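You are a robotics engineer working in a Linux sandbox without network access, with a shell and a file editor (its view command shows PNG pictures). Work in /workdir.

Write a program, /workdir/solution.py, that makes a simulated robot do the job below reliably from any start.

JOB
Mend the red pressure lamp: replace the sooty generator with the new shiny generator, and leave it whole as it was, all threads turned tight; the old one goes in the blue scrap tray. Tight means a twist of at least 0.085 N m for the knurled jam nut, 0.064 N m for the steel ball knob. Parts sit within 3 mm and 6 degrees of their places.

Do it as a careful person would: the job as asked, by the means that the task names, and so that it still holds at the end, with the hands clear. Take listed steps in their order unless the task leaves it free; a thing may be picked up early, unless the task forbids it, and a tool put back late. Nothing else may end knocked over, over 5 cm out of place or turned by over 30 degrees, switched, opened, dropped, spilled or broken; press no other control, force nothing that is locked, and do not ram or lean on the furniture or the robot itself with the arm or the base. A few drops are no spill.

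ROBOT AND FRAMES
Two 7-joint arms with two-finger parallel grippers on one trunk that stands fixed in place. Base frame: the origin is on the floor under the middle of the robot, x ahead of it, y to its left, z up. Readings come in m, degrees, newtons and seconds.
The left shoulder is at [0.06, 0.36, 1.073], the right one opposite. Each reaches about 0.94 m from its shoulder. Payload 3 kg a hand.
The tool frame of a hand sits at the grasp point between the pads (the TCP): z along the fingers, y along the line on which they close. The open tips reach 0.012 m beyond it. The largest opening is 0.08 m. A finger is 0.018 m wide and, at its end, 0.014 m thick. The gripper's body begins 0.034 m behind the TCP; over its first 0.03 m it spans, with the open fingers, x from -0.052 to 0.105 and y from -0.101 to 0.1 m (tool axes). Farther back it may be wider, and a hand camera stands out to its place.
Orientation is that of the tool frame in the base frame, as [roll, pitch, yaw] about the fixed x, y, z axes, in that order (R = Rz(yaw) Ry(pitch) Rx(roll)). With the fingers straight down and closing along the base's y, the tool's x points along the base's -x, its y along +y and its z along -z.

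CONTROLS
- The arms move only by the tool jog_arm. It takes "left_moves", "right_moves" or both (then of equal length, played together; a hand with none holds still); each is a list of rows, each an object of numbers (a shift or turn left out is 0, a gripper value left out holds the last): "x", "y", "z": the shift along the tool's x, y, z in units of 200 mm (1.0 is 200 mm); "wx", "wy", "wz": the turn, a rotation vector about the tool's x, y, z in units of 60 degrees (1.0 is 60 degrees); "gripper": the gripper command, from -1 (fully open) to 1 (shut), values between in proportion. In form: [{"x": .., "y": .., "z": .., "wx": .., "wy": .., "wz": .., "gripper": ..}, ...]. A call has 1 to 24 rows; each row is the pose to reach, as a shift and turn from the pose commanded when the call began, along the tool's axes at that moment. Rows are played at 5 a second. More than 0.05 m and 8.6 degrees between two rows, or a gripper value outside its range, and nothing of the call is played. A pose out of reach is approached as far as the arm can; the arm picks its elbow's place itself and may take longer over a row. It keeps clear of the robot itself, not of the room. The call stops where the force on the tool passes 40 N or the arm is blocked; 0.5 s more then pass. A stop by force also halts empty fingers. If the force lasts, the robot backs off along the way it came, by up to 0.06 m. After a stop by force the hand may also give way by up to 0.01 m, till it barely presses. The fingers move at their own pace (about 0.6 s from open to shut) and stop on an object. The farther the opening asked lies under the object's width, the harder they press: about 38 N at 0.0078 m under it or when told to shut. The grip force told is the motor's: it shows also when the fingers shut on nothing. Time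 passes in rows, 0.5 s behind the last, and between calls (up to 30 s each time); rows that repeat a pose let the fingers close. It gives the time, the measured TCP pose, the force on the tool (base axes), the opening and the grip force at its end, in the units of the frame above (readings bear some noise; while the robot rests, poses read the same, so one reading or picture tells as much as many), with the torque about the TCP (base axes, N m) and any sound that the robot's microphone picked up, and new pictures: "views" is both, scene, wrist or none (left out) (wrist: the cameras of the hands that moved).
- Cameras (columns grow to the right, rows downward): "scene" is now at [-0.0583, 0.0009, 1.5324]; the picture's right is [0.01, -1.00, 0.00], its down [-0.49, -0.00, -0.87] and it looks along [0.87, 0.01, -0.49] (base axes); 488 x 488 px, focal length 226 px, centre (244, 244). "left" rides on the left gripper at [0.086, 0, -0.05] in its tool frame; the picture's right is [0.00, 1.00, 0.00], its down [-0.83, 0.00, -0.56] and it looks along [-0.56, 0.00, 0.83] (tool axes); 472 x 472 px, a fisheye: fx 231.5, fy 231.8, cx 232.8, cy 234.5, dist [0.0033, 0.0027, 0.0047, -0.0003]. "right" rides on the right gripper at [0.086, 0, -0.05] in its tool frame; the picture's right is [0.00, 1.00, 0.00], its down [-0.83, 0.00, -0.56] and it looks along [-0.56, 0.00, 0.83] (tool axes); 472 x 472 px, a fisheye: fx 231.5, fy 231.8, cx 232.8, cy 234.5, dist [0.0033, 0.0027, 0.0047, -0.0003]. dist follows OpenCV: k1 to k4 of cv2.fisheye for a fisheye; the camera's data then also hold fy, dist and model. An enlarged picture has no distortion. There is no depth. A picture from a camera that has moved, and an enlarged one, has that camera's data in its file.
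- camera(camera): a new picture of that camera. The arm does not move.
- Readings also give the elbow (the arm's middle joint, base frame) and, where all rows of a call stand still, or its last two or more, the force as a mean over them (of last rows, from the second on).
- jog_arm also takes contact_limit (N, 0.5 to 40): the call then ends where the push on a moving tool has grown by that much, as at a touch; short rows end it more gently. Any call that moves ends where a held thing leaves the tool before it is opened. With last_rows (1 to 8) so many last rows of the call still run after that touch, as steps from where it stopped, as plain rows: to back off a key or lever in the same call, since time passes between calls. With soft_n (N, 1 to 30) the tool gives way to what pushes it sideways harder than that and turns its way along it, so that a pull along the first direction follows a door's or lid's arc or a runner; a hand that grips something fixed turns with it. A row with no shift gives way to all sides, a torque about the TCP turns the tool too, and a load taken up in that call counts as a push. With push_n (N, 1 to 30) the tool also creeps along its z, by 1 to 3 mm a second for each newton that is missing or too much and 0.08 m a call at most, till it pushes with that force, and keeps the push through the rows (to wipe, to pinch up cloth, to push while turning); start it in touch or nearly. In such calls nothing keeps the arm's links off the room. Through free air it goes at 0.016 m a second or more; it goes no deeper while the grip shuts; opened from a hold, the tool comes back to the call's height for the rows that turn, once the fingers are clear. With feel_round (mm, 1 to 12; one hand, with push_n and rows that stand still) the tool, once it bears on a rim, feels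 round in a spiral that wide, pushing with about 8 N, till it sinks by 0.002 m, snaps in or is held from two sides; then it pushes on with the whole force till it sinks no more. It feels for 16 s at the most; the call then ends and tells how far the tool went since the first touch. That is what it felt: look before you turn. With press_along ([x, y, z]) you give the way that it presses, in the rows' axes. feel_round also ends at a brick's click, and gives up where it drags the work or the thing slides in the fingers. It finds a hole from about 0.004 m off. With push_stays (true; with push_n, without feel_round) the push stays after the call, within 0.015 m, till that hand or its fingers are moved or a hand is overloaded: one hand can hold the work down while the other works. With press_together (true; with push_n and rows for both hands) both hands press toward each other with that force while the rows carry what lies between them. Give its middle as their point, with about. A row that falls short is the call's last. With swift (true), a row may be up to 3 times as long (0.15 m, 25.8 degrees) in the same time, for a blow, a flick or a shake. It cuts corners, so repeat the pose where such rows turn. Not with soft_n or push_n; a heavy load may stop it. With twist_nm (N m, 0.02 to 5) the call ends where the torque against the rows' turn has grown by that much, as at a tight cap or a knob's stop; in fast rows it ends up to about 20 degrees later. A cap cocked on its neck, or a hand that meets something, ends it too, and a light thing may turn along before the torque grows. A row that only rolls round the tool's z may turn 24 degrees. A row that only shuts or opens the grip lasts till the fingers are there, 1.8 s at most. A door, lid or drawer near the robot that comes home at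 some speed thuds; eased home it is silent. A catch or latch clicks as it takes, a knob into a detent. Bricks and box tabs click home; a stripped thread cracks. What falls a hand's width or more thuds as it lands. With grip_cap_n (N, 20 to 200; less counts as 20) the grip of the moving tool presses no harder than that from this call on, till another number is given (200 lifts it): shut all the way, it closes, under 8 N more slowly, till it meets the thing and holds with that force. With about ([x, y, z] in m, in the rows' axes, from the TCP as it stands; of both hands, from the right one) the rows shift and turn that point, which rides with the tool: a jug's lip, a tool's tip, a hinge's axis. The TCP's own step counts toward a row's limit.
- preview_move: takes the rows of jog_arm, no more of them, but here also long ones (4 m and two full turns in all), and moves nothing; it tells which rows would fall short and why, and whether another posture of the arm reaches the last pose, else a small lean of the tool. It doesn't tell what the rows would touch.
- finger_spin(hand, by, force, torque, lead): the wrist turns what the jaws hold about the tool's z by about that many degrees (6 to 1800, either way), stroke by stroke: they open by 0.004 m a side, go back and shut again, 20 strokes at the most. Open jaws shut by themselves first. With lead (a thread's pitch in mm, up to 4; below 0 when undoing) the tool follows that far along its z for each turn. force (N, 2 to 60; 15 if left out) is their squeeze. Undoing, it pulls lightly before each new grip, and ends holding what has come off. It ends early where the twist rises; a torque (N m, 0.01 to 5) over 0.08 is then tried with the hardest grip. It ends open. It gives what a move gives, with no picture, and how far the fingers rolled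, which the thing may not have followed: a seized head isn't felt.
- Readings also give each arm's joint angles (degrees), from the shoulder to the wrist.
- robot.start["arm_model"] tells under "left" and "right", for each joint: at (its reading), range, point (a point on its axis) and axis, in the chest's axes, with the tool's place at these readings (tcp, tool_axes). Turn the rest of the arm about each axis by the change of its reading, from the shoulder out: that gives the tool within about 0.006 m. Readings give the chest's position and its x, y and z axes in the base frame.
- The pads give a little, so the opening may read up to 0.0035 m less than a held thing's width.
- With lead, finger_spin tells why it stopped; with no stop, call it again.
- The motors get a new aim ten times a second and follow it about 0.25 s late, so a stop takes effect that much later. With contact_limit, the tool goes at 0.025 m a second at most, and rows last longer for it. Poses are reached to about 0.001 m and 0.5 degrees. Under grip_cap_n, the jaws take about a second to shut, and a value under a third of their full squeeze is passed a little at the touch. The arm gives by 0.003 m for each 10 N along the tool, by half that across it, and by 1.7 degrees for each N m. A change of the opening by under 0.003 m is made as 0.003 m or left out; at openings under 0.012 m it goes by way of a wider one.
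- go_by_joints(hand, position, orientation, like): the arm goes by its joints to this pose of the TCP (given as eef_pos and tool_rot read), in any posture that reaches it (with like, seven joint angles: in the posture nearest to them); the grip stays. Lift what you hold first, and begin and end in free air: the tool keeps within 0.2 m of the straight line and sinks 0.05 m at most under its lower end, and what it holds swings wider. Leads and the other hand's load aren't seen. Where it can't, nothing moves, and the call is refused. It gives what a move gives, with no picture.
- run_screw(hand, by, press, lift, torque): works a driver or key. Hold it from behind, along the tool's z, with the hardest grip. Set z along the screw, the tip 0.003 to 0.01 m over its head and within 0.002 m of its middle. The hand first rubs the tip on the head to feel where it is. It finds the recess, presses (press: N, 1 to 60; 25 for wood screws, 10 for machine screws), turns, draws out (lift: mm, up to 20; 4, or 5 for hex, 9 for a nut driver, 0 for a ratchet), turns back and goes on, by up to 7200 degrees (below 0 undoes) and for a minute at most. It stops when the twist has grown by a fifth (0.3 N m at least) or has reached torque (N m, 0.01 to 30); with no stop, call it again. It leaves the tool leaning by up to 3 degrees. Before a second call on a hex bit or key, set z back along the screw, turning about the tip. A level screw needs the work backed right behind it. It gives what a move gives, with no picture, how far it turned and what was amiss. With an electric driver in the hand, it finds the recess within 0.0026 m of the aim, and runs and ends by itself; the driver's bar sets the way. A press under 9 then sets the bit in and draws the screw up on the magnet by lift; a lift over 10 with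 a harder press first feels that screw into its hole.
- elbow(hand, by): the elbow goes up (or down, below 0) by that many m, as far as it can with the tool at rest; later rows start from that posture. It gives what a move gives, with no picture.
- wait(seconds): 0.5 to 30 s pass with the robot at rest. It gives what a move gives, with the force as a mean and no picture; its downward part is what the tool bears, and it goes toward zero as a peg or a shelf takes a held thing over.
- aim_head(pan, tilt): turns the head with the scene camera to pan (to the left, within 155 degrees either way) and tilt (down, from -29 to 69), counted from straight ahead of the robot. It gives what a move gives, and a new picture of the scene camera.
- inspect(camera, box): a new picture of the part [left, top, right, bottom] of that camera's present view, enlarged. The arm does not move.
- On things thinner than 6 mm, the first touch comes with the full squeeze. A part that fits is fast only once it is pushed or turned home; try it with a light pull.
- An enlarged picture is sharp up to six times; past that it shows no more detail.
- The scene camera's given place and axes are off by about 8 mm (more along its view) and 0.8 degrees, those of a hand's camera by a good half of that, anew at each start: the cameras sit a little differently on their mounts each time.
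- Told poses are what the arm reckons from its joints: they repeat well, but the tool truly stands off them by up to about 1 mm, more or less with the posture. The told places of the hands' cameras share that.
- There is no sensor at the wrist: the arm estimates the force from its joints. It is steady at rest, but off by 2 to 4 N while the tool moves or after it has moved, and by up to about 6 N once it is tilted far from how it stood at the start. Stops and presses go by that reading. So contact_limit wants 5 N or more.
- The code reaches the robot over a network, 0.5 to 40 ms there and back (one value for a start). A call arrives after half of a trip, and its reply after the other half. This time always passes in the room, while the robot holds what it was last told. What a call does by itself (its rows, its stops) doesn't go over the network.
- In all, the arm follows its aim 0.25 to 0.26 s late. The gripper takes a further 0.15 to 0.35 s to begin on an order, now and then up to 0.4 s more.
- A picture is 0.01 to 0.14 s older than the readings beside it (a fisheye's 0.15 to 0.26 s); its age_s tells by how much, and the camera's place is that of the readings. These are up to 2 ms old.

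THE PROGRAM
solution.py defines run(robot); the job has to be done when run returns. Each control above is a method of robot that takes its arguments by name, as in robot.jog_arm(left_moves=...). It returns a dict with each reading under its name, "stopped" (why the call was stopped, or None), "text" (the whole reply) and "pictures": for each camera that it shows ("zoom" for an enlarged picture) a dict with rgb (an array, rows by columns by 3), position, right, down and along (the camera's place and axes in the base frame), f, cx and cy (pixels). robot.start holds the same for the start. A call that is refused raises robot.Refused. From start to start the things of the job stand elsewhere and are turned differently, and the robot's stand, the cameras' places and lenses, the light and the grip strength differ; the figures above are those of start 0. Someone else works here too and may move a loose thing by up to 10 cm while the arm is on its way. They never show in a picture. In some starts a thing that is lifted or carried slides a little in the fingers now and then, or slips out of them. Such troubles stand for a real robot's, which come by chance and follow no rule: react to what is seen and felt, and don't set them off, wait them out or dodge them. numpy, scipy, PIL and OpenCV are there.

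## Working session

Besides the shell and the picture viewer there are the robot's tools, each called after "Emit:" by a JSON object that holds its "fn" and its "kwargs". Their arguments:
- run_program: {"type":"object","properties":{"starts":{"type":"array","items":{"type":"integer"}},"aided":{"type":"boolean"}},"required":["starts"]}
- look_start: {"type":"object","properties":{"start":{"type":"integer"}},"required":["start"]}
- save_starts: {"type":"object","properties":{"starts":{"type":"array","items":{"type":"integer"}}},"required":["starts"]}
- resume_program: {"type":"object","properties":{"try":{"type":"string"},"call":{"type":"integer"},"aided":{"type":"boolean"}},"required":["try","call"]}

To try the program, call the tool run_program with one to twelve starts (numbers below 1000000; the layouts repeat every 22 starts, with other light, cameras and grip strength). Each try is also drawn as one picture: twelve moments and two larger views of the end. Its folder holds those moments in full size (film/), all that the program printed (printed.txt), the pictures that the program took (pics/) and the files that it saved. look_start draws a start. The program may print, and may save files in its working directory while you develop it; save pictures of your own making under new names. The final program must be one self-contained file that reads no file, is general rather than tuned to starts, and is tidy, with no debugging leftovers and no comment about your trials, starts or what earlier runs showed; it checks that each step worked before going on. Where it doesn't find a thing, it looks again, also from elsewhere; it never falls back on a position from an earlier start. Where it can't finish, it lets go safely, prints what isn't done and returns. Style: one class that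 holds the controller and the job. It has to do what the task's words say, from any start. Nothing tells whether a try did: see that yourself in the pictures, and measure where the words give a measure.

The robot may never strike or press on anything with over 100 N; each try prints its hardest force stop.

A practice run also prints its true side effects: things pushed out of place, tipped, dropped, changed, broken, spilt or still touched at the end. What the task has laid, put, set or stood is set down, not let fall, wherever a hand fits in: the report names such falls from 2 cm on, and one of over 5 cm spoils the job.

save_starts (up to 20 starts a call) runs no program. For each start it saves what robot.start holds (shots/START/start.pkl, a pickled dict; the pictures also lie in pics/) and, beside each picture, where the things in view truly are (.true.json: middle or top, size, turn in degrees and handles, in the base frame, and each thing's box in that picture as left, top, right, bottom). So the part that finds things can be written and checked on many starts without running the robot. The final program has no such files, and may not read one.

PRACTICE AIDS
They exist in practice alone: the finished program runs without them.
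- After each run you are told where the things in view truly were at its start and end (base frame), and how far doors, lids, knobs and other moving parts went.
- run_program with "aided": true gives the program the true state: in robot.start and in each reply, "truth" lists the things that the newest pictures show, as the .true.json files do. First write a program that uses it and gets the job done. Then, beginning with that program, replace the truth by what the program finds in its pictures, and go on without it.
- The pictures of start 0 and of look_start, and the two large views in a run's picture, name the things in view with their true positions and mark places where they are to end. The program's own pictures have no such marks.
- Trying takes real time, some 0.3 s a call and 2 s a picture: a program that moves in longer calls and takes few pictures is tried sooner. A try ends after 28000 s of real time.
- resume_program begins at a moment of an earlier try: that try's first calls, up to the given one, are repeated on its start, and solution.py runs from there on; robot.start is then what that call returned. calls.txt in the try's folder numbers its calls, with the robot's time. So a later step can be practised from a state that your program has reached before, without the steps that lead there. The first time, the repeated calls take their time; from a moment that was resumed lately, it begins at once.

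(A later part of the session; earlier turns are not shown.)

```bash
cd /workdir; sed -n 420,790p dev/final.py
```

```text
        """Plays rows. Returns False if a contact or twist limit ended them."""
        stop = self.call('jog_arm', **{hand + '_moves': rows}, **limits)['stopped']
        unasked = stop and 'as much as' not in stop and 'amount asked' not in stop
        if unasked:
            self.call('wait', seconds=1.5)
        self.check_hold(hand)
        if unasked:
            raise RuntimeError(stop)
        return not stop

    def move(self, to, yaw=None, tilt=None, hand='left', step=.04, turn=8., opening=None, **limits):
        """Moves the TCP straight to a point. Returns False if a limit stopped it on the way."""
        last_yaw, last_tilt = self.aims[hand]
        yaw, tilt = last_yaw if yaw is None else yaw, last_tilt if tilt is None else tilt
        while True:
            start, axes, last_yaw = self.tcp(hand), self.tool(hand), self.heading(hand, last_yaw)
            swing = yaw - last_yaw
            tip = rotation_vector(rotations(-swing * UP) @ attitude(yaw, tilt) @ axes.T)
            count = int(max(np.linalg.norm(to - start) / step, np.hypot(swing, np.linalg.norm(tip)) / turn))
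            while True:
                count += 1
                shares = np.arange(1, min(count, 24) + 1) / count
                shifts = np.outer(shares, to - start)
                tools = [leaned(hand, start + shift, rotations(share * swing * UP) @ rotations(share * tip) @ axes)
                         for share, shift in zip(shares, shifts)]
                if all(np.linalg.norm(rotation_vector(a.T @ b)) < 8.5 for a, b in zip([axes] + tools, tools)):
                    break
            rows = [jog_row(axes.T @ shift, rotation_vector(axes.T @ tool)) for shift, tool in zip(shifts, tools)]
            if opening is not None:
                rows[0]['gripper'] = 1 - opening / .04
            try:
                arrived = self.jog(rows, hand, **limits)
            finally:
                last_yaw = self.heading(hand, last_yaw + swing * shares[-1] / 2)
                self.aims[hand] = last_yaw, tilt
            if not arrived or count <= 24:
                self.aims[hand] = yaw, tilt
                return arrived

    def rise(self, by, hand='left', **options):
        return self.move(self.tcp(hand) + by * UP, hand=hand, **options)

    def grip(self, opening, hand='left', force=200):
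        self.jog([{'gripper': 1 - opening / .04}], hand, grip_cap_n=force)

    def travel(self, to, yaw, tilt=0, opening=None):
        """Takes the empty left hand to a point: up, over everything and down, unless it is nearly there."""
        if apart(self.tcp(), to) > .01 or abs(yaw - self.aims['left'][0]) > 10 or tilt != self.aims['left'][1]:
            height = max(self.top() + .04, self.board[2] + .29, to[2])
            if self.tcp()[2] < height - .005:
                self.move(level(self.tcp(), height))
            self.move(level(to, height), yaw, tilt, opening=opening)
        self.move(to, yaw, tilt, opening=opening)

    def rest_left(self):
        """Takes the left hand aside, and brings its elbow back over the forearm if it has wandered."""
        self.travel(self.on_board(-.14, .13, .36), -60)
        joints = list(self.now['left_joint angles'])
        if abs(joints[2] - 8) > 12:
            joints[0], joints[2] = joints[0] + joints[2] - 8, 8
            with suppress(self.robot.Refused):
                self.call('go_by_joints', hand='left', position=self.now['left_eef_pos'],
                          orientation=self.now['left_tool_rot'], like=joints)

    def rest_right(self):
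        """Draws the right hand back along its fingers and takes it aside."""
        if np.linalg.norm(self.tcp('right') - RIGHT_REST) > .02:
            self.rise(.015, 'right')
            self.move(self.tcp('right') - .1 * self.tool('right')[:, 2], hand='right')
            self.move(level(self.tcp('right'), max(self.tcp('right')[2], self.board[2] + .18)), hand='right')
            self.move(RIGHT_REST, 40, 30, 'right')

    # ------------------------------------------------------------ where things are

    def on_board(self, *place):
        return self.board + rotations(self.board_yaw * UP) @ place

    def lamp_yaw(self):
        return bearing(self.places['gallery'] - self.places['stub'])

    def on_lamp(self, *place):
        return self.places['gallery'] + rotations(self.lamp_yaw() * UP) @ place

    def seat(self, name):
        return self.places[PARTS[name].base] + PARTS[name].seat * UP

    def mouth(self, name):
        """Where a part comes to rest on the lamp before it is screwed or pushed home."""
        return self.seat(name) + PARTS[name].proud * UP

    def parking(self, name):
        if name in DECK_PLACES:
            return self.on_lamp(*DECK_PLACES[name])
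        if name in BOARD_PLACES:
            return self.on_board(*BOARD_PLACES[name])
        return self.places['block'] + (.003 if name == 'burner' else 0) * UP

    def columns(self, without=None):
        """Cylinders (middle of the top, radius) that contain all that stands on the board."""
        away = [without] + [held.name for held in self.held.values() if held]
        return ([(self.on_lamp(x, y, height), radius) for x, y, radius, height in LAMP_BODY]
                + [(self.on_board(*PEG) + .014 * UP, .005), (self.places['block'] + .014 * UP, .021)]
                + [(foot + height * UP, radius) for name, foot in self.places.items()
                   if name in PARTS and name not in away for radius, height in PARTS[name].columns])

    def top(self):
        return max(top[2] for top, _ in self.columns())

    def room(self, hand, tcp, yaw, tilt, opening, without=None):
        """The least gap between the hand in that pose and other things, unknown ones beyond the board included."""
        points = arm_points(hand, tcp, attitude(yaw, tilt), opening)
        x, y, z = ((points - self.board) @ rotations(self.board_yaw * UP)).T
        gaps = [z + .009, np.maximum(np.minimum(.17 - x, .3 - y), np.maximum(z - .28, -.11 - x))]
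        for top, radius in self.columns(without):
            gaps.append(np.maximum(np.linalg.norm(points[:, :2] - top[:2], axis=1) - radius, points[:, 2] - top[2]))
        return np.min(gaps)

    def grip_point(self, name, foot, yaw):
        return foot + PARTS[name].grip * UP + PARTS[name].beside * toward(yaw - 90)

    def roomiest(self, name, foot, yaw, tilt, tilts):
        """The yaw and tilt nearest to those given at which the left hand has room to grip a part at foot."""
        rooms = {(y, t): self.room('left', self.grip_point(name, foot, y), y, t, PARTS[name].opening, name)
                 for t in tilts for y in [yaw, *range(-195, -89 if t < 0 else 76, 15)]}
        best = max(rooms, key=lambda pose: min(rooms[pose], .012) - 1e-5 * abs(pose[0] - yaw) - .003 * (pose[1] != tilt))
        if rooms[best] < -.004:
            raise RuntimeError(f'the hand has no room round the {name}')
        return best

    # ------------------------------------------------------------ looking

    def look(self, point, size, hand='left'):
        """An enlarged picture that shows about that size round a point."""
        if not self.at_rest:
            self.call('wait', seconds=.5)
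        lens, mount = self.robot.start['pictures'][hand], self.mount * (hand == 'left')
        eye, axes = camera(dict(tcp=self.tcp(hand), tool=self.tool(hand)), mount)
        ray = axes @ (point - eye)
        aside = np.hypot(ray[0], ray[1]) + 1e-9
        half = np.clip(lens['f'] * np.arctan2(size / 2, np.linalg.norm(ray)), 40, 160)
        middle = (lens['cx'], lens['cy']) + lens['f'] * np.arctan2(aside, ray[2]) * ray[:2] / aside
        middle = np.clip(middle, 20 + half, len(lens['rgb']) - 20 - half)
        reply = self.call('inspect', camera=hand, box=[int(edge) for edge in (*(middle - half), *(middle + half))])
        return make_view(reply['pictures']['zoom'], self.tcp(hand), self.now[hand + '_opening'], mount)

    def sight(self, name, foot, spread=.008):
        """A close look for a thing near foot: the picture and the best fit in it."""
        shape, twist = MODELS[name], 0
        if name == 'burner':
            shape, twist = dict(shape, turn=rotations(self.burner_yaw * UP)), 40
        view = self.look(foot + shape['middle'] * UP, shape['size'])
        return view, locate(view, shape, foot, [spread, spread, 0, 0, 0, twist], self.mount)[0]

    def find(self, name, spread=.008):
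        """Looks for a thing where it should be, and notes its exact place. Returns whether it is there."""
        _, fit = self.sight(name, self.places[name], spread)
        if fit.support < MODELS[name]['least']:
            return False
        shift = fit.foot - self.places[name]
        for moved in ('gallery', 'stub', 'stud') if name == 'gallery' else (name,):
            self.places[moved] = self.places[moved] + shift
        if name == 'burner':
            self.burner_yaw = bearing(fit.turn[:, 0])
        return True

    def search(self, name):
        """Looks for a part on the board and on the lamp's deck, round its last place."""
        shape, last, found = MODELS[name], self.places[name], []
        floors = [(level(last, self.board[2]), .12)]
        if name in DECK_PLACES:
            floors.append((self.on_lamp(0, 0, DECK), .045))
        for middle, spread in floors:
            view = self.look(middle + shape['middle'] * UP, 2 * spread + shape['size'])
            guesses = [fit.foot for fit in locate(view, shape, middle, [spread, spread], self.mount, 40000, 30)
                       if self.is_free(name, fit.foot) and has_tint(view, shape, fit.foot, self.mount)]
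            for guess in guesses[:3]:
                view, fit = self.sight(name, guess)
                if fit.support > shape['least'] + .1 and has_tint(view, shape, fit.foot, self.mount):
                    found.append(fit)
        if found:
            self.places[name] = max(found, key=lambda fit: fit.support).foot
        return bool(found)

    def is_free(self, name, foot):
        """Whether a part could stand at foot: not inside anything else that is known."""
        return all(apart(foot, top) > radius or not .01 < top[2] - foot[2] < .13
                   for top, radius in self.columns(name)) or name == 'globe'

    def spot(self, name):
        """Finds a thing: from here if it can be seen, else from other places."""
        if self.find(name):
            return
        for yaw, tilt, shift in VANTAGES:
            self.travel(level(self.places[name] + shift, max(self.top() + .05, self.board[2] + .3)), yaw, tilt)
            if self.find(name) or name in PARTS and self.search(name):
                return
        raise RuntimeError(f'the {name} is nowhere to be seen')

    # ------------------------------------------------------------ taking a part

    def reach(self, name, yaw, tilt):
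        """Puts the open fingers round a part, following it if it has been moved. Returns the tilt that had room."""
        part, pose = PARTS[name], (yaw, tilt)
        for _ in range(4):
            expected = self.places[name]
            if name in self.strays:
                pose = self.roomiest(name, expected, yaw, tilt, (0, 18, -20, -45))
            self.travel(self.grip_point(name, expected, pose[0]) + part.hover * UP, *pose, part.opening)
            self.spot(name)
            if np.linalg.norm(self.places[name] - expected) < .008:
                break
            self.strays.add(name)
        else:
            raise RuntimeError(f'the {name} does not stay in one place')
        point = self.grip_point(name, self.places[name], pose[0])
        self.travel(point + part.hover * .7 * UP, *pose)
        if not self.move(point, contact_limit=7) and not self.move(point, contact_limit=6):
            raise RuntimeError(f'something is in the way of the {name}')
        self.move(point)
        return pose[1]

    def grasp(self, name, hand='left'):
        part = PARTS[name]
        self.grip(0, hand, part.force)
        if abs(self.now[hand + '_opening'] - part.width) > .003:
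            raise RuntimeError(f'the {name} is not between the fingers')
        tcp, tool = self.tcp(hand), self.tool(hand)
        foot = level(self.places[name], tcp[2] - part.grip)
        self.held[hand] = SimpleNamespace(name=name, foot=tool.T @ (foot - tcp),
                                          turn=tool.T @ rotations(self.burner_yaw * UP))
        self.strays.discard(name)

    def take(self, name, yaw, tilt=0):
        """Gets a part into the left hand, loosening it if it is fitted.

        A part that could only be gripped at another tilt is first stood at its parking place.
        """
        if self.held['left']:
            return
        other_tilt = self.reach(name, yaw, tilt)
        if other_tilt != tilt:
            self.grasp(name)
            self.park(self.roomiest(name, self.parking(name), self.aims['left'][0], other_tilt, [other_tilt])[0])
            self.reach(name, yaw, tilt)
        loosen = {'knob': self.unscrew_knob, 'burner': self.pull_burner, 'nut': self.unscrew_nut}.get(name)
        if loosen and np.linalg.norm(self.places[name] - self.seat(name)) < .012:
            loosen()
        else:
            self.grasp(name)

    def check_hold(self, hand):
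        """Raises if the hand has lost its part, after noting where that most likely is."""
        held = self.held[hand]
        if held and self.now[hand + '_opening'] < PARTS[held.name].width / 2:
            foot, self.held[hand] = self.held_foot(hand), None
            known = [self.places[held.name], self.mouth(held.name), self.parking(held.name)]
            beneath = [place for place in known if apart(place, foot) < .015]
            self.places[held.name] = beneath[0] if beneath else level(foot, self.board[2])
            if not beneath:
                self.strays.add(held.name)
            raise RuntimeError(f'the {held.name} slipped out of the fingers')

    # ------------------------------------------------------------ carrying and setting down

    def held_foot(self, hand='left'):
        return self.tcp(hand) + self.tool(hand) @ self.held[hand].foot

    def measure_hold(self):
        """Looks at how the part sits in the fingers, for it may have slid."""
        held = self.held['left']
        shape, twist = dict(MODELS[held.name], turn=self.tool() @ held.turn), 5 * (held.name == 'burner')
        view = self.look(self.held_foot() + shape['middle'] * UP, shape['size'])
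        same, slid = (locate(view, shape, self.held_foot() - drop * UP, [.002, .002, span, 0, 0, twist], self.mount)[0]
                      for drop, span in ((0, .001), (.007, .012)))
        fit = slid if slid.support > same.support + .06 else same
        if fit.support > shape['least']:
            held.foot, held.turn = self.tool().T @ (fit.foot - self.tcp()), self.tool().T @ fit.turn

    def carry(self, foot, yaw=None, **options):
        """Moves the held part's foot straight to a point."""
        last_yaw, tilt = self.aims['left']
        upright = tool = attitude(last_yaw if yaw is None else yaw, tilt)
        for _ in range(3):
            tcp = foot - tool @ self.held['left'].foot
            tool = leaned('left', tcp, upright)
        return self.move(tcp, yaw, **options)

    def lift(self, height):
        """Draws the held part straight up, gently at first, till its foot is at that height."""
        foot = self.held_foot()
        if not self.carry(level(foot, min(foot[2] + .03, height)), step=.005, contact_limit=12):
            raise RuntimeError(f"the {self.held['left'].name} is caught")
        self.carry(level(foot, height), step=.015)
        self.measure_hold()
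        if self.held_foot()[2] < height - .003:
            self.carry(level(foot, height))

    def set_down(self, place, entry, landmark=None):
        """Lowers the held part till it rests at place(name). At entry above that, it is lined up by sight."""
        name = self.held['left'].name
        for nudge in NUDGES:
            self.carry(place(name) + entry * UP, contact_limit=8)
            self.measure_hold()
            if landmark:
                self.find(landmark)
            foot = place(name) + nudge
            self.carry(foot + entry * UP, contact_limit=10)
            self.carry(foot + min(.008, entry / 2) * UP, step=.004, contact_limit=6)
            rests = not self.carry(foot - .007 * UP, step=.002, contact_limit=5)
            if rests and self.held_foot()[2] > foot[2] + .0035:
                self.measure_hold()
            if rests and self.held_foot()[2] < foot[2] + .0035:
                self.places[name] = place(name)
                return
            self.carry(level(self.held_foot(), foot[2] + entry), step=.01)
        raise RuntimeError(f'the {name} does not go into its place')

    def put(self, place, yaw, entry, landmark=None):
        """Carries the held part over everything and sets it down."""
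        height = self.top() + .02
        self.lift(height)
        self.carry(level(place(self.held['left'].name), height), yaw)
        self.set_down(place, entry, landmark)

    def open_fingers(self, hand='left'):
        name, self.held[hand] = self.held[hand].name, None
        self.grip(PARTS[name].opening, hand)
        return name

    def confirm(self, name, place):
        """Backs off from a part that has been let go, and checks that it stands at its place."""
        self.places[name] = place
        self.rise(PARTS[name].hover, step=.015)
        self.spot(name)
        if np.linalg.norm(self.places[name] - place) > .004:
            raise RuntimeError(f'the {name} does not stand where it was put')

    def release(self):
        name = self.open_fingers()
        self.confirm(name, self.places[name])

    def park(self, yaw, entry=.025, landmark=None):
        self.put(self.parking, yaw, entry, landmark)
        self.release()

    # ------------------------------------------------------------ threads and the snap

    def spin(self, by, **options):
        """Turns what is between the fingers with the wrist. Returns why it stopped, or ''."""
        yaw, joint = self.aims['left'][0], self.now['left_joint angles'][6]
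        reply = self.call('finger_spin', hand='left', by=by, lead=float(np.sign(by) * THREAD_PITCH * 1000), **options)
        self.aims['left'] = self.heading('left', yaw + self.now['left_joint angles'][6] - joint), 0
        return reply['stopped'] or ''

    def unscrew_knob(self):
        if not any('come off' in self.spin(-1080) for _ in range(5)):
            raise RuntimeError('the knob does not come off')
        self.places['knob'] = level(self.places['knob'], self.mouth('knob')[2])
        self.grasp('knob')

    def nut_yaws(self):
        """The ends of a stroke on the nut, on the side where the wrist never comes straight."""
        first = bearing(self.places['stub'] - SHOULDERS['left']) + 17 - 180
        return first, first + STROKE

    def track_lamp(self):
        """Notes how the lamp has turned about the nut. Returns by how much."""
        before, stub = self.lamp_yaw(), self.places['stub']
        self.find('gallery', .015)
        self.places['stub'] = stub
        return abs(wrap(self.lamp_yaw() - before))
```

```bash
cd /workdir; sed -n 790,1130p dev/final.py
```

```text
        return abs(wrap(self.lamp_yaw() - before))

    def unscrew_nut(self):
        """The generator stands in the way of the palm, so the tilted hand turns the nut from the side."""
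        nut, (first, last) = PARTS['nut'], self.nut_yaws()
        point, lead = self.tcp() - .001 * UP, THREAD_PITCH * 1.25 * STROKE / 360
        self.places['stub'] = level(self.places['nut'], self.board[2])
        on_thread = self.places['nut'][2] < self.mouth('nut')[2] - .002
        for strokes in (22 * on_thread, 3, 3, 3):
            for _ in range(strokes):
                self.move(point, first, turn=8.3)
                self.grip(0, force=20)
                point[2] = min(point[2] + lead, self.mouth('nut')[2] + nut.grip)
                self.move(point, last, turn=7.3)
                self.grip(nut.opening)
            self.track_lamp()
            self.places['nut'] = self.mouth('nut')
            self.move(self.mouth('nut') + nut.grip * UP)
            self.grasp('nut')
            if self.rise(.008, step=.002, contact_limit=6):
                return
            self.move(point)
            self.open_fingers()
        raise RuntimeError('the nut does not come off')

    def twist(self, angle, count):
        """Turns the nut clockwise in count rows while pressing the lamp down. Returns whether it resisted."""
        path = [(.0035, 0), (.007, 0), (.007, 0)] + [(.007, angle * (row + 1) / count) for row in range(count)]
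        down = self.tool().T @ -UP
        rows = [jog_row(depth * down, turn * down) for depth, turn in path + [(.007, angle), (0, angle)]]
        resisted = not self.jog(rows, twist_nm=.25)
        self.aims['left'] = self.heading('left', self.aims['left'][0]), self.aims['left'][1]
        return resisted

    def screw_nut(self):
        """Runs the nut down with quick strokes, then twists till it holds out twice or the lamp turns with it."""
        nut, (first, last) = PARTS['nut'], self.nut_yaws()
        point, lead = self.mouth('nut') + (nut.grip - .001) * UP, THREAD_PITCH * 1.25 * STROKE / 360
        self.places['nut'] = self.seat('nut')
        self.track_lamp()
        for _ in range(16):
            self.move(point, last, turn=8.3)
            self.grip(0, force=20)
            point -= lead * UP
            self.move(point - .0007 * UP, first, turn=7.3)
            self.grip(nut.opening)
            if self.track_lamp() > 5:
                break
        for _ in range(12):
            self.move(level(point, self.seat('nut')[2] + nut.grip), last, turn=8.3)
            self.grip(0)
            tight = any(self.twist(STROKE / 3, 8) and self.twist(12, 8) or self.track_lamp() > 5 for _ in range(3))
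            self.grip(nut.opening)
            if tight:
                return
        raise RuntimeError('the nut does not tighten')

    def pull_burner(self):
        """Pulls the burner out of its snap while the right hand holds the lamp down."""
        self.grasp('burner')
        point = self.on_lamp(-.014, -.037, .130)
        try:
            self.move(point - .08 * toward(40) + .025 * UP, 40, 60, 'right', opening=0)
            self.move(point + .009 * UP, hand='right', contact_limit=7)
            if self.move(point - .008 * UP, hand='right', step=.002, contact_limit=5):
                raise RuntimeError("the right hand does not feel the lamp's deck")
            self.rise(-.003, 'right')
            self.rise(.012, step=.002)
        finally:
            self.rest_right()

    def push_burner(self):
        for force in (26, 28, 30):
            if 'snap' in self.call('jog_arm', left_moves=[{'x': 0}] * 14, push_n=force)['text']:
                return True
        return False

    # ------------------------------------------------------------ the steps of the job

    def survey(self):
        """Finds the lamp, measures the camera's mount on its hood, and finds how the board lies."""
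        self.move(RIGHT_REST, 40, 30, 'right')
        for y in (.15, 0, .3):
            self.move(np.array([.55, y, 1.3]), 0, 15)
            overview = self.look(np.array([.75, y, .9]), 1.)
            hood = find_hood(overview, self.mount)
            if hood is not None:
                break
        else:
            raise RuntimeError('the red lamp is nowhere to be seen')
        self.board = self.calibrate(hood) - PARTS['hood'].seat * UP
        board = locate(overview, MODELS['board'], self.board, [.015, .015, 0, 0, 0, 45], self.mount)[0]
        if board.support < MODELS['board']['least']:
            raise RuntimeError('the repair board is not under the lamp')
        self.board_yaw = self.burner_yaw = bearing(board.turn[:, 0])
        self.places = dict(gallery=self.board, stud=self.board, stub=self.on_board(-STUB_RADIUS, 0, 0),
                           block=self.on_board(*BLOCK))
        self.places.update({name: self.seat(name) for name in PARTS})
        self.places['new generator'] = self.parking('new generator')

    def calibrate(self, hood):
        """Finds the mount with which pictures from all round agree on the hood's place, and returns that place."""
        shape, views, feet = MODELS['hood'], [], []
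        for yaw, tilt, place in CALIBRATION_POSES:
            self.move(hood + place, yaw, tilt)
            view = self.look(hood + shape['middle'] * UP, shape['size'])
            fit = locate(view, shape, hood, [.02] * 3, self.mount)[0]
            if fit.support > shape['least']:
                views.append(view)
                feet.append(fit.foot)
                hood = np.mean(feet, axis=0)
        if len(views) < 5:
            raise RuntimeError('the hood is not seen from enough sides')
        equations = np.vstack([np.hstack([np.eye(3), -view['tool']]) for view in views])
        hood, shift = np.linalg.lstsq(equations, np.concatenate(feet), rcond=None)[0].reshape(2, 3)
        state = np.r_[hood, 0, 0, 0, self.mount[:3] + shift, self.mount[3:]]
        state = refine(views, shape, state, state, np.repeat([.01, 0, .01, 1], 3), (6, 4, 3, 2, 1.5, 1.5))
        self.mount = state[6:]
        return state[:3]

    def remove_knob(self):
        self.take('knob', 0)
        self.park(self.board_yaw - 75)

    def remove_hood(self):
        self.take('hood', self.board_yaw - 45)
        self.park(self.board_yaw - 70)

    def measure_lamp_yaw(self):
        """The burner shows how the lamp is turned, and so where the parts under it are."""
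        self.travel(self.seat('burner') + .18 * UP, self.board_yaw)
        self.spot('burner')
        self.places['stub'] = self.places['gallery'] - STUB_RADIUS * toward(self.burner_yaw)
        self.places.update({name: self.seat(name) for name in ('cup', 'nut', 'old generator')})

    def remove_globe(self):
        self.take('globe', self.lamp_yaw() - 140, -45)
        self.park(self.board_yaw - 150, .04, 'block')

    def lead_burner(self, place, yaw):
        """Takes the burner between the socket and the block, low and round the generator."""
        height = self.board[2] + .141
        self.lift(height)
        turned = self.aims['left'][0] + wrap(yaw - bearing((self.tool() @ self.held['left'].turn)[:, 0]))
        self.carry(self.on_lamp(.03, .03, .141), turned, step=.02)
        self.carry(level(place('burner'), height), step=.02)
        self.burner_yaw = yaw

    def remove_burner(self):
        self.take('burner', self.burner_yaw)
        self.lead_burner(self.parking, self.board_yaw)
        self.set_down(self.parking, .05, 'block')
        self.release()

    def remove_cup(self):
        if not self.held['left']:
            self.travel(self.seat('cup') + .09 * UP, self.lamp_yaw())
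            self.spot('gallery')
            self.places['cup'] = self.seat('cup') if apart(self.places['cup'], self.seat('cup')) < .01 else self.places['cup']
        self.take('cup', self.lamp_yaw())
        self.park(self.lamp_yaw() + 25)

    def remove_nut(self):
        self.take('nut', self.nut_yaws()[0], -45)
        self.park(self.lamp_yaw() - 120)

    def scrap_generator(self):
        name = 'old generator'
        self.rest_left()
        if not self.held['right'] and name not in self.strays:
            self.places[name] = self.seat(name)
            point = self.places[name] + PARTS[name].grip * UP
            self.move(point - .07 * toward(50) + .028 * UP, 50, 60, 'right', opening=PARTS[name].opening)
            self.move(point - .03 * toward(50) + .003 * UP, 50, 70, 'right')
            self.move(point, hand='right')
            self.grasp(name, 'right')
            self.rise(.04, 'right', step=.005)
            self.move(point - .13 * toward(60) + .05 * UP, hand='right')
        if not (self.held['right'] and self.lay_in_tray()):
            self.undone.append('put the sooty generator in the tray')
        del self.places[name]
        self.rest_right()

    def look_for_tray(self):
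        for place in ((-.06, -.19, .24), (0, -.25, .3), (-.03, -.12, .3)):
            self.move(level(self.tcp('right'), max(self.tcp('right')[2], self.board[2] + .2)), hand='right')
            self.move(self.on_board(*place), 40, 0, 'right')
            tray = self.see_tray(level(self.tcp('right'), self.board[2]), .45)
            if tray:
                return tray
        raise RuntimeError('the blue tray is nowhere to be seen')

    def see_tray(self, point, size=.25):
        return find_tray(self.look(point, size, 'right'), self.board[2] + TRAY_RIM)

    def tray_pose(self, tray):
        """TCP and yaw at which the right hand has most room to lay the generator along the tray's middle."""
        yaws = [30 + wrap(2 * (tray.yaw - 30)) / 2 + turn for turn in (0, 15, -15, 30, -30, -180, -165, -195)]
        poses = [(tray.middle + along * toward(yaw), yaw, 2e-5 * abs(yaw - yaws[0]) + .1 * abs(along - .016))
                 for yaw in yaws if yaw > -150 for along in (.016, .008, .024)]
        return max(poses, key=lambda pose: min(self.room('right', *pose[:2], -12, .02), .012) - pose[2])[:2]

    def lay_in_tray(self):
        """Lays the held generator in the tray. Returns whether it is then seen there."""
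        tray = self.look_for_tray()
        for _ in range(4):
            point, yaw = self.tray_pose(tray)
            self.move(point + .15 * UP, yaw, -12, 'right')
            self.move(point + .06 * UP, hand='right')
            expected, tray = tray, self.see_tray(tray.middle) or self.look_for_tray()
            if apart(tray.middle, expected.middle) < .015 and apart(self.tcp('right'), point) < .01:
                break
            self.rise(.09, 'right')
        else:
            raise RuntimeError('the tray does not stay in one place')
        point += tray.middle - expected.middle
        self.move(point + .02 * UP, hand='right', contact_limit=8)
        if not any(not self.move(point - .012 * UP, hand='right', step=.002, contact_limit=5)
                   and self.tcp('right')[2] < point[2] + .01 for _ in range(2)):
            raise RuntimeError("the generator does not reach the tray's floor")
        self.rise(.0015, 'right')
        self.held['right'] = None
        self.grip(.018, 'right')
        self.rise(.13, 'right', step=.02)
        tray = self.see_tray(tray.middle)
        return bool(tray) and tray.covered > .015

    def fit_generator(self):
        self.take('new generator', 60)
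        self.put(self.seat, 60 + self.lamp_yaw() - self.board_yaw, .033, 'stub')
        self.release()

    def fit_nut(self):
        self.take('nut', self.lamp_yaw() - 120, -45)
        self.put(self.mouth, self.nut_yaws()[1], .087, 'gallery')
        self.open_fingers()
        self.screw_nut()
        self.confirm('nut', self.seat('nut'))
        self.places['stub'] = level(self.places['nut'], self.board[2])
        self.track_lamp()
        if 'cup' not in self.strays:
            self.places['cup'] = self.parking('cup')
        self.rest_left()

    def fit_cup(self):
        self.take('cup', self.lamp_yaw() + 25)
        self.put(self.seat, self.lamp_yaw(), .063, 'gallery')
        self.release()

    def fit_burner(self):
        self.take('burner', self.burner_yaw)
        self.lead_burner(self.mouth, self.lamp_yaw())
        self.set_down(self.mouth, .026, 'gallery')
        snapped = self.push_burner()
        self.open_fingers()
        self.jog([jog_row(-.04 * UP, np.zeros(3))])
        self.move(self.seat('burner') + .15 * UP)
        self.confirm('burner', self.seat('burner'))
        if not snapped:
            raise RuntimeError('the burner does not snap home')
        self.places['stud'] = level(self.places['burner'], self.board[2])

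    def fit_globe(self):
        self.take('globe', self.board_yaw - 150, -45)
        self.put(self.seat, self.lamp_yaw() - 140, .04, 'gallery')
        self.release()

    def fit_hood(self):
        self.take('hood', self.board_yaw - 70)
        self.put(self.seat, self.lamp_yaw() - 45, .03)
        self.release()
        self.rest_left()

    def fit_knob(self):
        self.take('knob', self.board_yaw - 75)
        self.put(self.mouth, 0, .014, 'stud')
        self.held['left'] = None
        if not any('twist' in self.spin(1080, torque=.1) for _ in range(5)):
            raise RuntimeError('the knob does not tighten')
        self.confirm('knob', self.seat('knob'))
        self.rest_left()

    # ------------------------------------------------------------ the job

    def recover(self):
        """Opens fingers that are shut on anything but their part, and takes an empty right hand aside."""
        for hand, held in self.held.items():
            if not held and self.now[hand + '_gripper_force'] > 5:
                self.grip(min(self.now[hand + '_opening'] + .011, .08), hand)
        if self.board is not None and not self.held['right']:
            self.rest_right()

    def let_go(self):
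        """Sets down whatever is held, at its parking place or else on what lies beneath, and clears the hands."""
        with suppress(RuntimeError, self.robot.Refused):
            if self.held['left']:
                self.park(self.aims['left'][0])
        for hand in SHOULDERS:
            with suppress(RuntimeError, self.robot.Refused):
                if self.held[hand]:
                    self.move(level(self.tcp(hand), self.board[2]), hand=hand, contact_limit=6)
                    self.open_fingers(hand)
        with suppress(RuntimeError, self.robot.Refused):
            self.recover()
            if self.places:
                self.rest_left()

    def attempt(self, what, step):
        for again in range(4):
            try:
                if again:
                    self.recover()
                step()
                return True
            except (RuntimeError, self.robot.Refused) as trouble:
                print(f'Trying to {what}: {trouble}')
        return False

    def run(self):
        steps = [('find the lamp', self.survey), ('take off the knob', self.remove_knob),
                 ('take off the hood', self.remove_hood), ('see how the lamp is turned', self.measure_lamp_yaw),
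                 ('take off the globe', self.remove_globe), ('pull the burner', self.remove_burner),
                 ('take off the cup', self.remove_cup), ('unscrew the jam nut', self.remove_nut),
                 ('scrap the sooty generator', self.scrap_generator), ('fit the new generator', self.fit_generator),
                 ('tighten the jam nut', self.fit_nut), ('fit the cup', self.fit_cup),
                 ('fit the burner', self.fit_burner), ('fit the globe', self.fit_globe),
                 ('fit the hood', self.fit_hood), ('tighten the knob', self.fit_knob)]
        while steps and self.attempt(*steps[0]):
            del steps[0]
        if steps:
            self.let_go()
        self.undone += [what for what, _ in steps]
        print('Not done: ' + ', '.join(self.undone) if self.undone else 'The lamp is mended.')


def run(robot):
    Mender(robot).run()
```

```bash
cd /workdir; cat dev/aided.py
```

```text
import numpy as np
from scipy.spatial.transform import Rotation

UP = np.array([0., 0., 1.])
SHOULDER = {'left': np.array([.06, .36, 1.073]), 'right': np.array([.06, -.36, 1.073])}
CAM = np.array([.086, 0, -.05])


def turned(axis, degrees):
    return Rotation.from_rotvec(np.multiply(axis, degrees), degrees=True).as_matrix()


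def toward(degrees):
    return np.array([np.cos(np.radians(degrees)), np.sin(np.radians(degrees)), 0.])


def attitude(yaw, tilt):
    return turned(UP, yaw) @ turned([0, -1, 0], tilt) @ np.diag([-1., 1, -1])


def wrap(a):
    return (a + 180) % 360 - 180


def stretch(hand, p, R):
    w = p - .207 * R[:, 2] - SHOULDER[hand]
    a = w @ R[:, 2]
    return np.hypot(np.linalg.norm(w - a * R[:, 2]) - .088, a)


def leaned(hand, p, R):
    axis = np.cross(p - SHOULDER[hand], UP)
    axis /= np.linalg.norm(axis)
    for lean in np.arange(0, 50, .25):
        Q = turned(axis, lean) @ R
        if stretch(hand, p, Q) <= .7135:
            break
    return Q


class Trouble(Exception):
    pass


class Job:
    def __init__(s, robot):
        s.robot, s.now = robot, robot.start
        s.T = {}; s.busy = None; s.log = []; s.tag = ''; s.n = 0
        s.aim = {h: [wrap(s.heading(h)), 0] for h in SHOULDER}
        s.note(robot.start)
        s.n = 0

    def note(s, r):
        for t in r.get('truth', []):
            o = s.T.get(t['name'])
            k = 'centre' if 'centre' in t else 'top'
            if o and k in o and k in t and t['name'] != s.busy and 'mantle' not in t['name'] and np.linalg.norm(np.subtract(o[k], t[k])) > .006:
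                print('   CHANGED', s.n, t['name'], o[k], '->', t[k], o.get('yaw'), t.get('yaw'), t.get('tilt'))
            s.T[t['name']] = t

    def call(s, name, **k):
        r = getattr(s.robot, name)(**k)
        s.n += 1
        if 'left_eef_pos' in r:
            s.now = r
        if name in ('camera', 'inspect'):
            s.note(r)
            s.log.append(dict(tag=s.tag, kind=name, cam=k['camera'], n=s.n, now={a: b for a, b in s.now.items() if a not in ('pictures', 'truth', 'arm_model')}, truth=r['truth'], T=dict(s.T)))
            s.tag = ''
        for l in r['text'].split('\n'):
            if 'heard' in l or 'reach' in l or 'left the' in l:
                print('      !!', s.n, l)
        if r['stopped'] and 'as much as' not in r['stopped']:
            print('      !! stopped', s.n, r['stopped'])
        return r

    def pose(s, h='left'):
        return np.array(s.now[h + '_eef_pos']), Rotation.from_euler('xyz', s.now[h + '_tool_rot'], degrees=True).as_matrix()

    def heading(s, h):
        y = s.pose(h)[1][:, 1]
        return np.degrees(np.arctan2(-y[0], y[1]))

    def show(s, tag, h='left'):
        r = s.now
        print(s.n, tag, 't', r['time_s'], r[h + '_eef_pos'], 'F', r[h + '_ft_force'], 'op', r[h + '_opening'], r[h + '_gripper_force'], 'q', np.round(r[h + '_joint angles']).astype(int).tolist())

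    def move(s, to=None, yaw=None, tilt=None, h='left', w=None, step=.04, turn=8, **guard):
        to = s.pose(h)[0] if to is None else np.array(to, float)
        last = s.aim[h][0]
        s.aim[h] = [last if yaw is None else yaw, s.aim[h][1] if tilt is None else tilt]
        yaw = s.aim[h][0]
        while True:
            p0, R0 = s.pose(h)
            last += wrap(s.heading(h) - last)
            swing = yaw - last
            rest = Rotation.from_matrix(turned(UP, -swing) @ attitude(*s.aim[h]) @ R0.T).as_rotvec(degrees=True)
            n = int(max(np.linalg.norm(to - p0) / step, np.hypot(swing, np.linalg.norm(rest)) / turn)) + 1
            while True:
                P = [p0 + (to - p0) * i / n for i in range(min(n, 24) + 1)]
                Q = [R0] + [leaned(h, P[i], turned(UP, swing * i / n) @ turned(rest, i / n) @ R0) for i in range(1, len(P))]
                if max(Rotation.from_matrix(a.T @ b).magnitude() for a, b in zip(Q, Q[1:])) < np.radians(8.5):
                    break
                n += 1
            rows = []
            for p, R in zip(P[1:], Q[1:]):
                v = [*(R0.T @ (p - p0) / .2), *(Rotation.from_matrix(R0.T @ R).as_rotvec(degrees=True) / 60)]
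                rows.append(dict(zip(('x', 'y', 'z', 'wx', 'wy', 'wz'), map(float, v))))
                if w is not None:
                    rows[-1]['gripper'] = 1 - w / .04
            r = s.call('jog_arm', **{h + '_moves': rows}, **guard)
            last += swing * len(rows) / n
            if r['stopped']:
                if not guard or 'as much as' not in r['stopped']:
                    print(r['text'])
                    raise Trouble('stopped: ' + r['stopped'])
                return False
            if n <= 24:
                e = np.linalg.norm(s.pose(h)[0] - to)
                if e > .004:
                    s.show('SHORT %.4f' % e, h)
                return True

    def grip(s, w, h='left', **k):
        s.call('jog_arm', **{h + '_moves': [{'gripper': 1 - w / .04}]}, **k)
        return s.now[h + '_opening']

    def look(s, point, size, tag, h='left'):
        s.call('wait', seconds=.5)
        c = s.robot.start['pictures'][h]
        p, R = s.pose(h)
        axes = np.array([[0, 1, 0], [-.829, 0, -.559], [-.559, 0, .829]])
        v = axes @ (R.T @ (point - p) - CAM)
        r = np.hypot(v[0], v[1])
        u = np.array([c['cx'], c['cy']]) + c['f'] * np.arctan2(r, v[2]) * v[:2] / r
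        hs = np.clip(c['f'] * size / 2 / np.linalg.norm(v), 35, 230)
        u = np.clip(u, hs, 472 - hs)
        s.tag = tag
        r = s.call('inspect', camera=h, box=[int(x) for x in (*(u - hs), *(u + hs))])
        return r

    def foot(s, name):
        t = s.T[name]
        p = np.array([*t['centre'][:2], t['foot_top_z'][0]])
        if 'burner' in name:
            p += .0127 * toward(t['yaw'] + 90)
        return p

    def tell(s, name, h='left'):
        t = s.T[name]
        print('      ', name, t['centre'], t['yaw'], t.get('tilt'), t['foot_top_z'], 'foot-tcp', np.round((s.foot(name) - s.pose(h)[0]) * 1000, 1))

    def lamp(s, size=.16):
        s.look(s.L + .12 * UP, size, 'lamp')
        t = s.T.get('red lamp fount')
        if t:
            s.L[:2] = t['centre'][:2]
            s.turn = t['yaw'] + 90
            s.G = s.L + .027 * toward(180 + s.turn)
            print('       lamp', s.L, s.turn, t.get('tilt'))

    def take(s, name, rise, yaw, tilt, w, cap, hover=.04, side=np.zeros(3), size=.1, lift=None):
        at = s.foot(name) + rise * UP + side
        s.move([*at[:2], max(s.pose()[0][2], at[2] + hover)], yaw, tilt, w=w)
        s.move(at + hover * UP)
        s.look(s.foot(name) + rise / 2 * UP, size, 'take ' + name)
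        s.tell(name)
        new = s.foot(name) + rise * UP + side
        if np.linalg.norm(new - at) > .005:
            print('MOVED', name, new - at)
        at = new
        s.move(at + hover / 2 * UP)
        if not s.move(at, contact_limit=7):
            s.show('EARLY CONTACT')
        s.move(at)
        s.busy = name
        if cap:
            s.grip(0, grip_cap_n=cap)
            s.show('grip ' + name)
        return at

    def held(s, name, size=.08, h='left'):
        s.look(s.foot(name) * 0 + s.pose(h)[0] + s.off[name], size, 'held ' + name, h)
        s.tell(name, h)
        s.show('held', h)
        if s.now[h + '_opening'] < .002:
            raise Trouble('lost ' + name)
        return s.foot(name) - s.pose(h)[0]

    def set_down(s, name, foot, w, fast=.02, slack=.003, size=.1):
        off = s.held(name, size)
        at = foot - off
        s.move([*at[:2], s.pose()[0][2]])
        s.move(at + fast * UP, step=.02, contact_limit=8) if fast > .02 else s.move(at + fast * UP, step=.02)
        off = s.held(name, size)
        at = foot - off; before = s.pose()[0]
        s.move(at + .008 * UP, contact_limit=6, step=.004)
        if s.move(at - slack * UP, contact_limit=5, step=.002):
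            print('NO CONTACT')
        s.show('set %s dz %.1f' % (name, 1000 * (s.pose()[0] - at)[2]))
        if s.pose()[0][2] - at[2] > .004:
            s.look(foot, .1, 'stuck')
            s.tell(name)
            raise Trouble('stuck ' + name)
        if w:
            s.grip(w)
        s.T[name] = dict(s.T[name], centre=list(np.array(s.T[name]['centre']) + s.pose()[0] - before))
        s.busy = None

    def up(s, z, h='left', **k):
        s.move([*s.pose(h)[0][:2], s.B[2] + z], h=h, **k)

    def spin(s, by, **k):
        q = s.now['left_joint angles'][6]
        r = s.call('finger_spin', hand='left', by=by, lead=float(np.sign(by)), **k)
        s.aim['left'][0] += s.now['left_joint angles'][6] - q
        s.aim['left'][0] += wrap(s.heading('left') - s.aim['left'][0])
        s.show('spin %s' % r.get('fingers rolled'))
        return r['stopped']

    def twist(s, step, n, press=.007):
        p, R = s.pose(); rows = []
        for d, a in [(press / 2, 0), (press, 0), (press, 0)] + [(press, -step * (i + 1)) for i in range(n)] + [(press, -step * n), (0, -step * n)]:
            rows.append(dict(zip(('x', 'y', 'z', 'wx', 'wy', 'wz'), map(float, [*(R.T @ (-d * UP) / .2), *(R.T @ UP * a / 60)]))))
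        a = s.heading('left')
        r = s.call('jog_arm', left_moves=rows, twist_nm=.25)
        s.show('turned %.1f' % wrap(s.heading('left') - a))
        s.aim['left'][0] += wrap(s.heading('left') - s.aim['left'][0])
        return r['stopped']

    def run(s):
        KN, HO, GL, BU, CU, NU, OLD, NEW = 'steel ball knob', 'red enamel hood', 'dusty glass globe', 'tarnished burner', 'preheater cup', 'knurled jam nut', 'sooty generator', 'shiny generator'
        s.off = {KN: -.005 * UP, HO: -.01 * UP, GL: -.03 * UP, BU: -.07 * UP, CU: -.01 * UP, NU: -.005 * UP, OLD: -.02 * UP, NEW: -.03 * UP}
        s.L = s.foot(KN); s.L[2] = .832
        s.B = B = s.L.copy(); s.turn = 0; s.G = s.L + [-.027, 0, 0]
        home = np.array([.5, -.3, 1.15])
        s.move(home, 40, 30, 'right'); s.show('home', 'right')
        s.move([.55, .15, 1.30], 0, 15); s.call('wait', seconds=.5); s.tag = 'overview'; s.call('camera', camera='left')
        H = B + .235 * UP
        for yaw, tilt, off in ((70, 0, [0, 0, .08]), (0, 20, [0, 0, .09]), (0, 0, [-.02, 0, .085]), (-90, 0, [0, 0, .08]), (-180, -45, [-.05, 0, .10]), (-120, -45, [-.03, -.03, .11]), (-150, -20, [-.06, -.03, .14])):
            s.move(H + off, yaw, tilt); s.look(H, .17, 'calib'); s.tag = 'calibfull'; s.call('camera', camera='left')
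        s.look(s.pose()[0], .125, 'fingers'); s.grip(.012); s.look(s.pose()[0], .06, 'fingers'); s.grip(.04)
        s.move(B + [-.03, 0, .33], -90, 0)
        # knob
        s.move(B + [0, 0, .32], 0, 0)
        s.take(KN, .015, 0, 0, .04, None, .03, size=.15)
        for i in range(3):
            if s.spin(-1080): break
        s.up(.31, step=.005)
        s.move(B + [-.015, .13, .31], -90)
        s.set_down(KN, B + [-.015, .13, 0], .04)
        s.up(.32)
        # hood
        s.take(HO, .044, -45, 0, .08, 25, .045, size=.16)
        s.up(.275, step=.005); s.up(.328, step=.02)
        s.move(B + [-.047, .22, .328], -70)
        s.set_down(HO, B + [-.047, .22, 0], .08, size=.16)
        s.up(.32)
        # globe
        s.move(B + [-.03, 0, .33], -70); s.lamp()
        s.take(GL, .098, 40 - 180, -45, .012, 30, .06, .0475 * toward(130), .16)
        s.up(.385, step=.015)
        s.move(B + [.055, .16, .385] + .0475 * toward(120), 30 - 180)
        s.set_down(GL, B + [.055, .16, 0], .014, fast=.04, size=.2)
        s.up(.16, step=.015); s.look(B + [.055, .16, .03], .13, 'block'); s.up(.33)
        # burner
        s.move(B + [-.03, .05, .33], -90, 0); s.move(B + [0, 0, .31], 0, 0, w=.02); s.lamp()
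        s.take(BU, .131, s.turn, 0, .02, 200, .05, size=.16)
        P = s.L + turned(UP, s.turn) @ [-.014, -.037, .130]
        s.move(P - .08 * toward(40) + .025 * UP, 40, 60, 'right', w=0); s.show('', 'right')
        s.move(P + .009 * UP, h='right', contact_limit=7)
        s.move(P - .006 * UP, h='right', contact_limit=5, step=.002); s.show('touch', 'right')
        s.move(s.pose('right')[0] - .003 * UP, h='right'); s.show('press', 'right')
        s.move(s.pose()[0] + .012 * UP, step=.002); s.show('popped')
        s.up(.272, step=.005)
        s.move(P + .015 * UP, h='right'); s.move(P - .08 * toward(40) + .025 * UP, h='right'); s.move(home, 40, 30, 'right')
        s.held(BU, .12)
        s.move(s.L + [.03, .03, .272], step=.02)
        s.move(B + [.055, .16, .272], 0, step=.02)
        s.set_down(BU, B + [.055, .16, .003], .02, fast=.05, size=.12)
        s.up(.24)
        # cup
        s.move(s.G + .24 * UP, s.turn, w=.038); s.lamp()
        s.take(CU, .020, s.turn, 0, .038, 20, .06)
        s.up(.235, step=.01)
        C = s.L + .028 * toward(s.turn) + .115 * UP
        s.move(C + .12 * UP)
        s.set_down(CU, C, .036)
        s.up(.245)
        # nut off
        s.move(s.G + [-.03, 0, .245], -100); s.move(s.G + [-.02, -.01, .235], -150, -45, w=.034); s.lamp()
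        s.take(NU, .022, -190, -45, .031, None, .07)
        at = s.pose()[0]; at[:2] = s.G[:2]
        for i in range(22):
            s.grip(0, grip_cap_n=20)
            at[2] += .00025
            s.move(at, -118, turn=7.3)
            if i % 7 == 0: s.show('stroke %d' % i)
            s.grip(.031)
            s.move(at, -190, turn=8.3)
        s.move(yaw=-160); s.lamp(); s.tell(NU)
        s.move(s.foot(NU) + .024 * UP); s.grip(0, grip_cap_n=30)
        s.move(s.pose()[0] + .008 * UP, step=.002, contact_limit=6)
        s.up(.233, step=.01)
        s.move(B + [-.09, .11, .233], -180)
        s.set_down(NU, B + [-.09, .11, 0], .032, fast=.03)
        s.up(.09); s.move(B + [-.08, .11, .26]); s.move(B + [-.06, .04, .28], -150); s.lamp()
        s.move(B + [-.13, .15, .32])
        # old generator
        s.move(s.G - .07 * toward(50) + .2 * UP, 50, 60, 'right', w=.03)
        s.move(s.G - .03 * toward(50) + .175 * UP, 50, 70, 'right'); s.show('', 'right')
        s.look(s.G + .16 * UP, .12, 'old', 'right')
        s.busy = OLD; s.move(s.G + .172 * UP, h='right'); s.grip(0, 'right', grip_cap_n=30); s.show('grip old', 'right')
        s.up(.2, 'right', step=.005)
        s.held(OLD, .12, 'right')
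        s.move(s.G - .13 * toward(60) + .22 * UP, h='right')
        s.move(B + [-.08, -.19, .24], 40, 0, 'right'); s.show('over', 'right')
        s.note(s.call('camera', camera='right'))
        t = s.T['scrap']; T = np.array(t['top']); print('tray', t)
        yaw = 30 + (t['yaw'] - 30 + 90) % 180 - 90
        s.move(T + .15 * UP, yaw, -12, 'right'); s.show('lay', 'right')
        s.note(s.call('camera', camera='right'))
        t = s.T['scrap']; T = np.array(t['top']); print('tray', t)
        s.held(OLD, .12, 'right')
        T[:2] -= (np.array(s.T[OLD]['centre']) - s.pose('right')[0])[:2]
        s.move(T + .05 * UP, h='right', contact_limit=8)
        s.move(T + .008 * UP, h='right', contact_limit=5, step=.002); s.show('laid', 'right')
        s.held(OLD, .12, 'right')
        s.grip(.02, 'right'); s.up(.2, 'right'); s.note(s.call('camera', camera='right')); s.tell(OLD, 'right')
        s.move(home, 40, 30, 'right')
        # new generator
        s.move(B + [-.05, 0, .28], -90, 0); s.move(B + [-.05, -.1, .24], 60, 0); s.note(s.call('camera', camera='left'))
        s.take(NEW, .061, 60, 0, .024, 30, .04)
        s.up(.09, step=.005); s.up(.21)
        s.move(s.G + .21 * UP); s.lamp()
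        s.set_down(NEW, s.G + .116 * UP, .02)
        s.up(.25)
        # nut on
        s.move(B + [-.09, .11, .26], -100); s.move(None, -180, -45); s.note(s.call('camera', camera='left'))
        s.take(NU, .024, -180, -45, .034, 30, .05)
        s.up(.24, step=.02)
        s.move(s.G + .24 * UP, -118); s.lamp()
        s.set_down(NU, s.G + .1215 * UP, None, fast=.06)
        at = s.pose()[0]; at[:2] = s.G[:2]
        stops = 0
        for i in range(30):
            if i:
                s.grip(0, grip_cap_n=20 if i < 18 else 200)
            at[2] -= .00025
            if i < 18:
                s.move(at - .0007 * UP, -190, turn=7.3)
            else:
                if s.twist(3.1, 19):
                    stops = 2 if s.twist(1.5, 8) else 0
            if i % 6 == 0 or i >= 18: s.show('stroke %d' % i)
            s.grip(.031)
            if stops >= 2: break
            if i == 2: at[2] = B[2] + .143
            s.move(at, -118, turn=8.3)
        s.up(.24); s.move(yaw=-150); s.lamp(); s.tell(NU)
        # cup on
        s.move(s.L + .25 * UP, -90, 0); s.move(yaw=s.turn); s.lamp()
        s.take(CU, .020, s.turn, 0, .036, 20, .05)
        s.up(.235, step=.01); s.move(s.G + .235 * UP)
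        s.set_down(CU, s.G + .146 * UP, .036, fast=.045)
        s.up(.25, w=.036)
        # burner on
        s.move(B + [.055, .16, .25], 0); s.note(s.call('camera', camera='left'))
        s.take(BU, .131, s.T[BU]['yaw'] + 90, 0, .022, 200, .045, size=.14)
        s.up(.273, step=.015)
        s.move(s.L + [.03, .03, .273], s.turn, step=.02); s.move(s.L + .273 * UP); s.lamp()
        s.set_down(BU, s.L + .1143 * UP, None, size=.12)
        for i in range(3):
            r = s.call('jog_arm', left_moves=[{'x': 0}] * 14, push_n=26); s.show('push')
            if 'snap' in r['text']: break
        s.grip(.02)
        s.call('jog_arm', left_moves=[{'z': -.2}, {'z': -.3}]); s.up(.32); s.lamp(); s.tell(BU)
        # globe on
        s.move(B + [.0, .16, .33], -90); s.move(None, -150, -45); s.note(s.call('camera', camera='left'))
        s.take(GL, .098, -150, -45, .012, 30, .06, .0475 * toward(120), .16)
        s.up(.385, step=.015)
        s.move(s.L + .385 * UP + .0475 * toward(130 + s.turn), -140 + s.turn); s.lamp(.2)
        s.set_down(GL, s.L + .113 * UP, .012, fast=.05, size=.2)
        s.up(.25, step=.01); s.up(.33)
        # hood on
        s.move(B + [-.047, .22, .33], -70, 0, w=.08); s.note(s.call('camera', camera='left'))
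        s.take(HO, .044, -70, 0, .08, 25, .045, size=.16)
        s.up(.328, step=.02); s.move(B + [-.03, .1, .33], -45 + s.turn); s.lamp(.25); s.move(s.L + .328 * UP)
        s.set_down(HO, s.L + .206 * UP, .08, fast=.03, size=.16)
        s.up(.32)
        # knob on
        s.move(B + [-.015, .13, .32], -90, w=.04); s.note(s.call('camera', camera='left'))
        s.take(KN, .015, -90, 0, .04, 25, .04)
        s.up(.305, step=.02); s.move(s.L + .305 * UP, 0); s.lamp()
        s.set_down(KN, s.L + .266 * UP, None, fast=.012)
        for i in range(4):
            if s.spin(1080, torque=.1): break
        s.look(s.L + .27 * UP, .1, 'end'); s.tell(KN)
        s.up(.33); s.move(B + [-.15, .1, .4])


def run(robot):
    j = Job(robot)
    try:
        j.run()
    except Trouble as e:
        print('TROUBLE', e)
        j.show('end'); j.show('end', 'right')
        for c in ('left', 'right', 'scene'):
            j.call('camera', camera=c)
    finally:
        import pickle
        pickle.dump(j.log, open('log.pkl', 'wb'))
```

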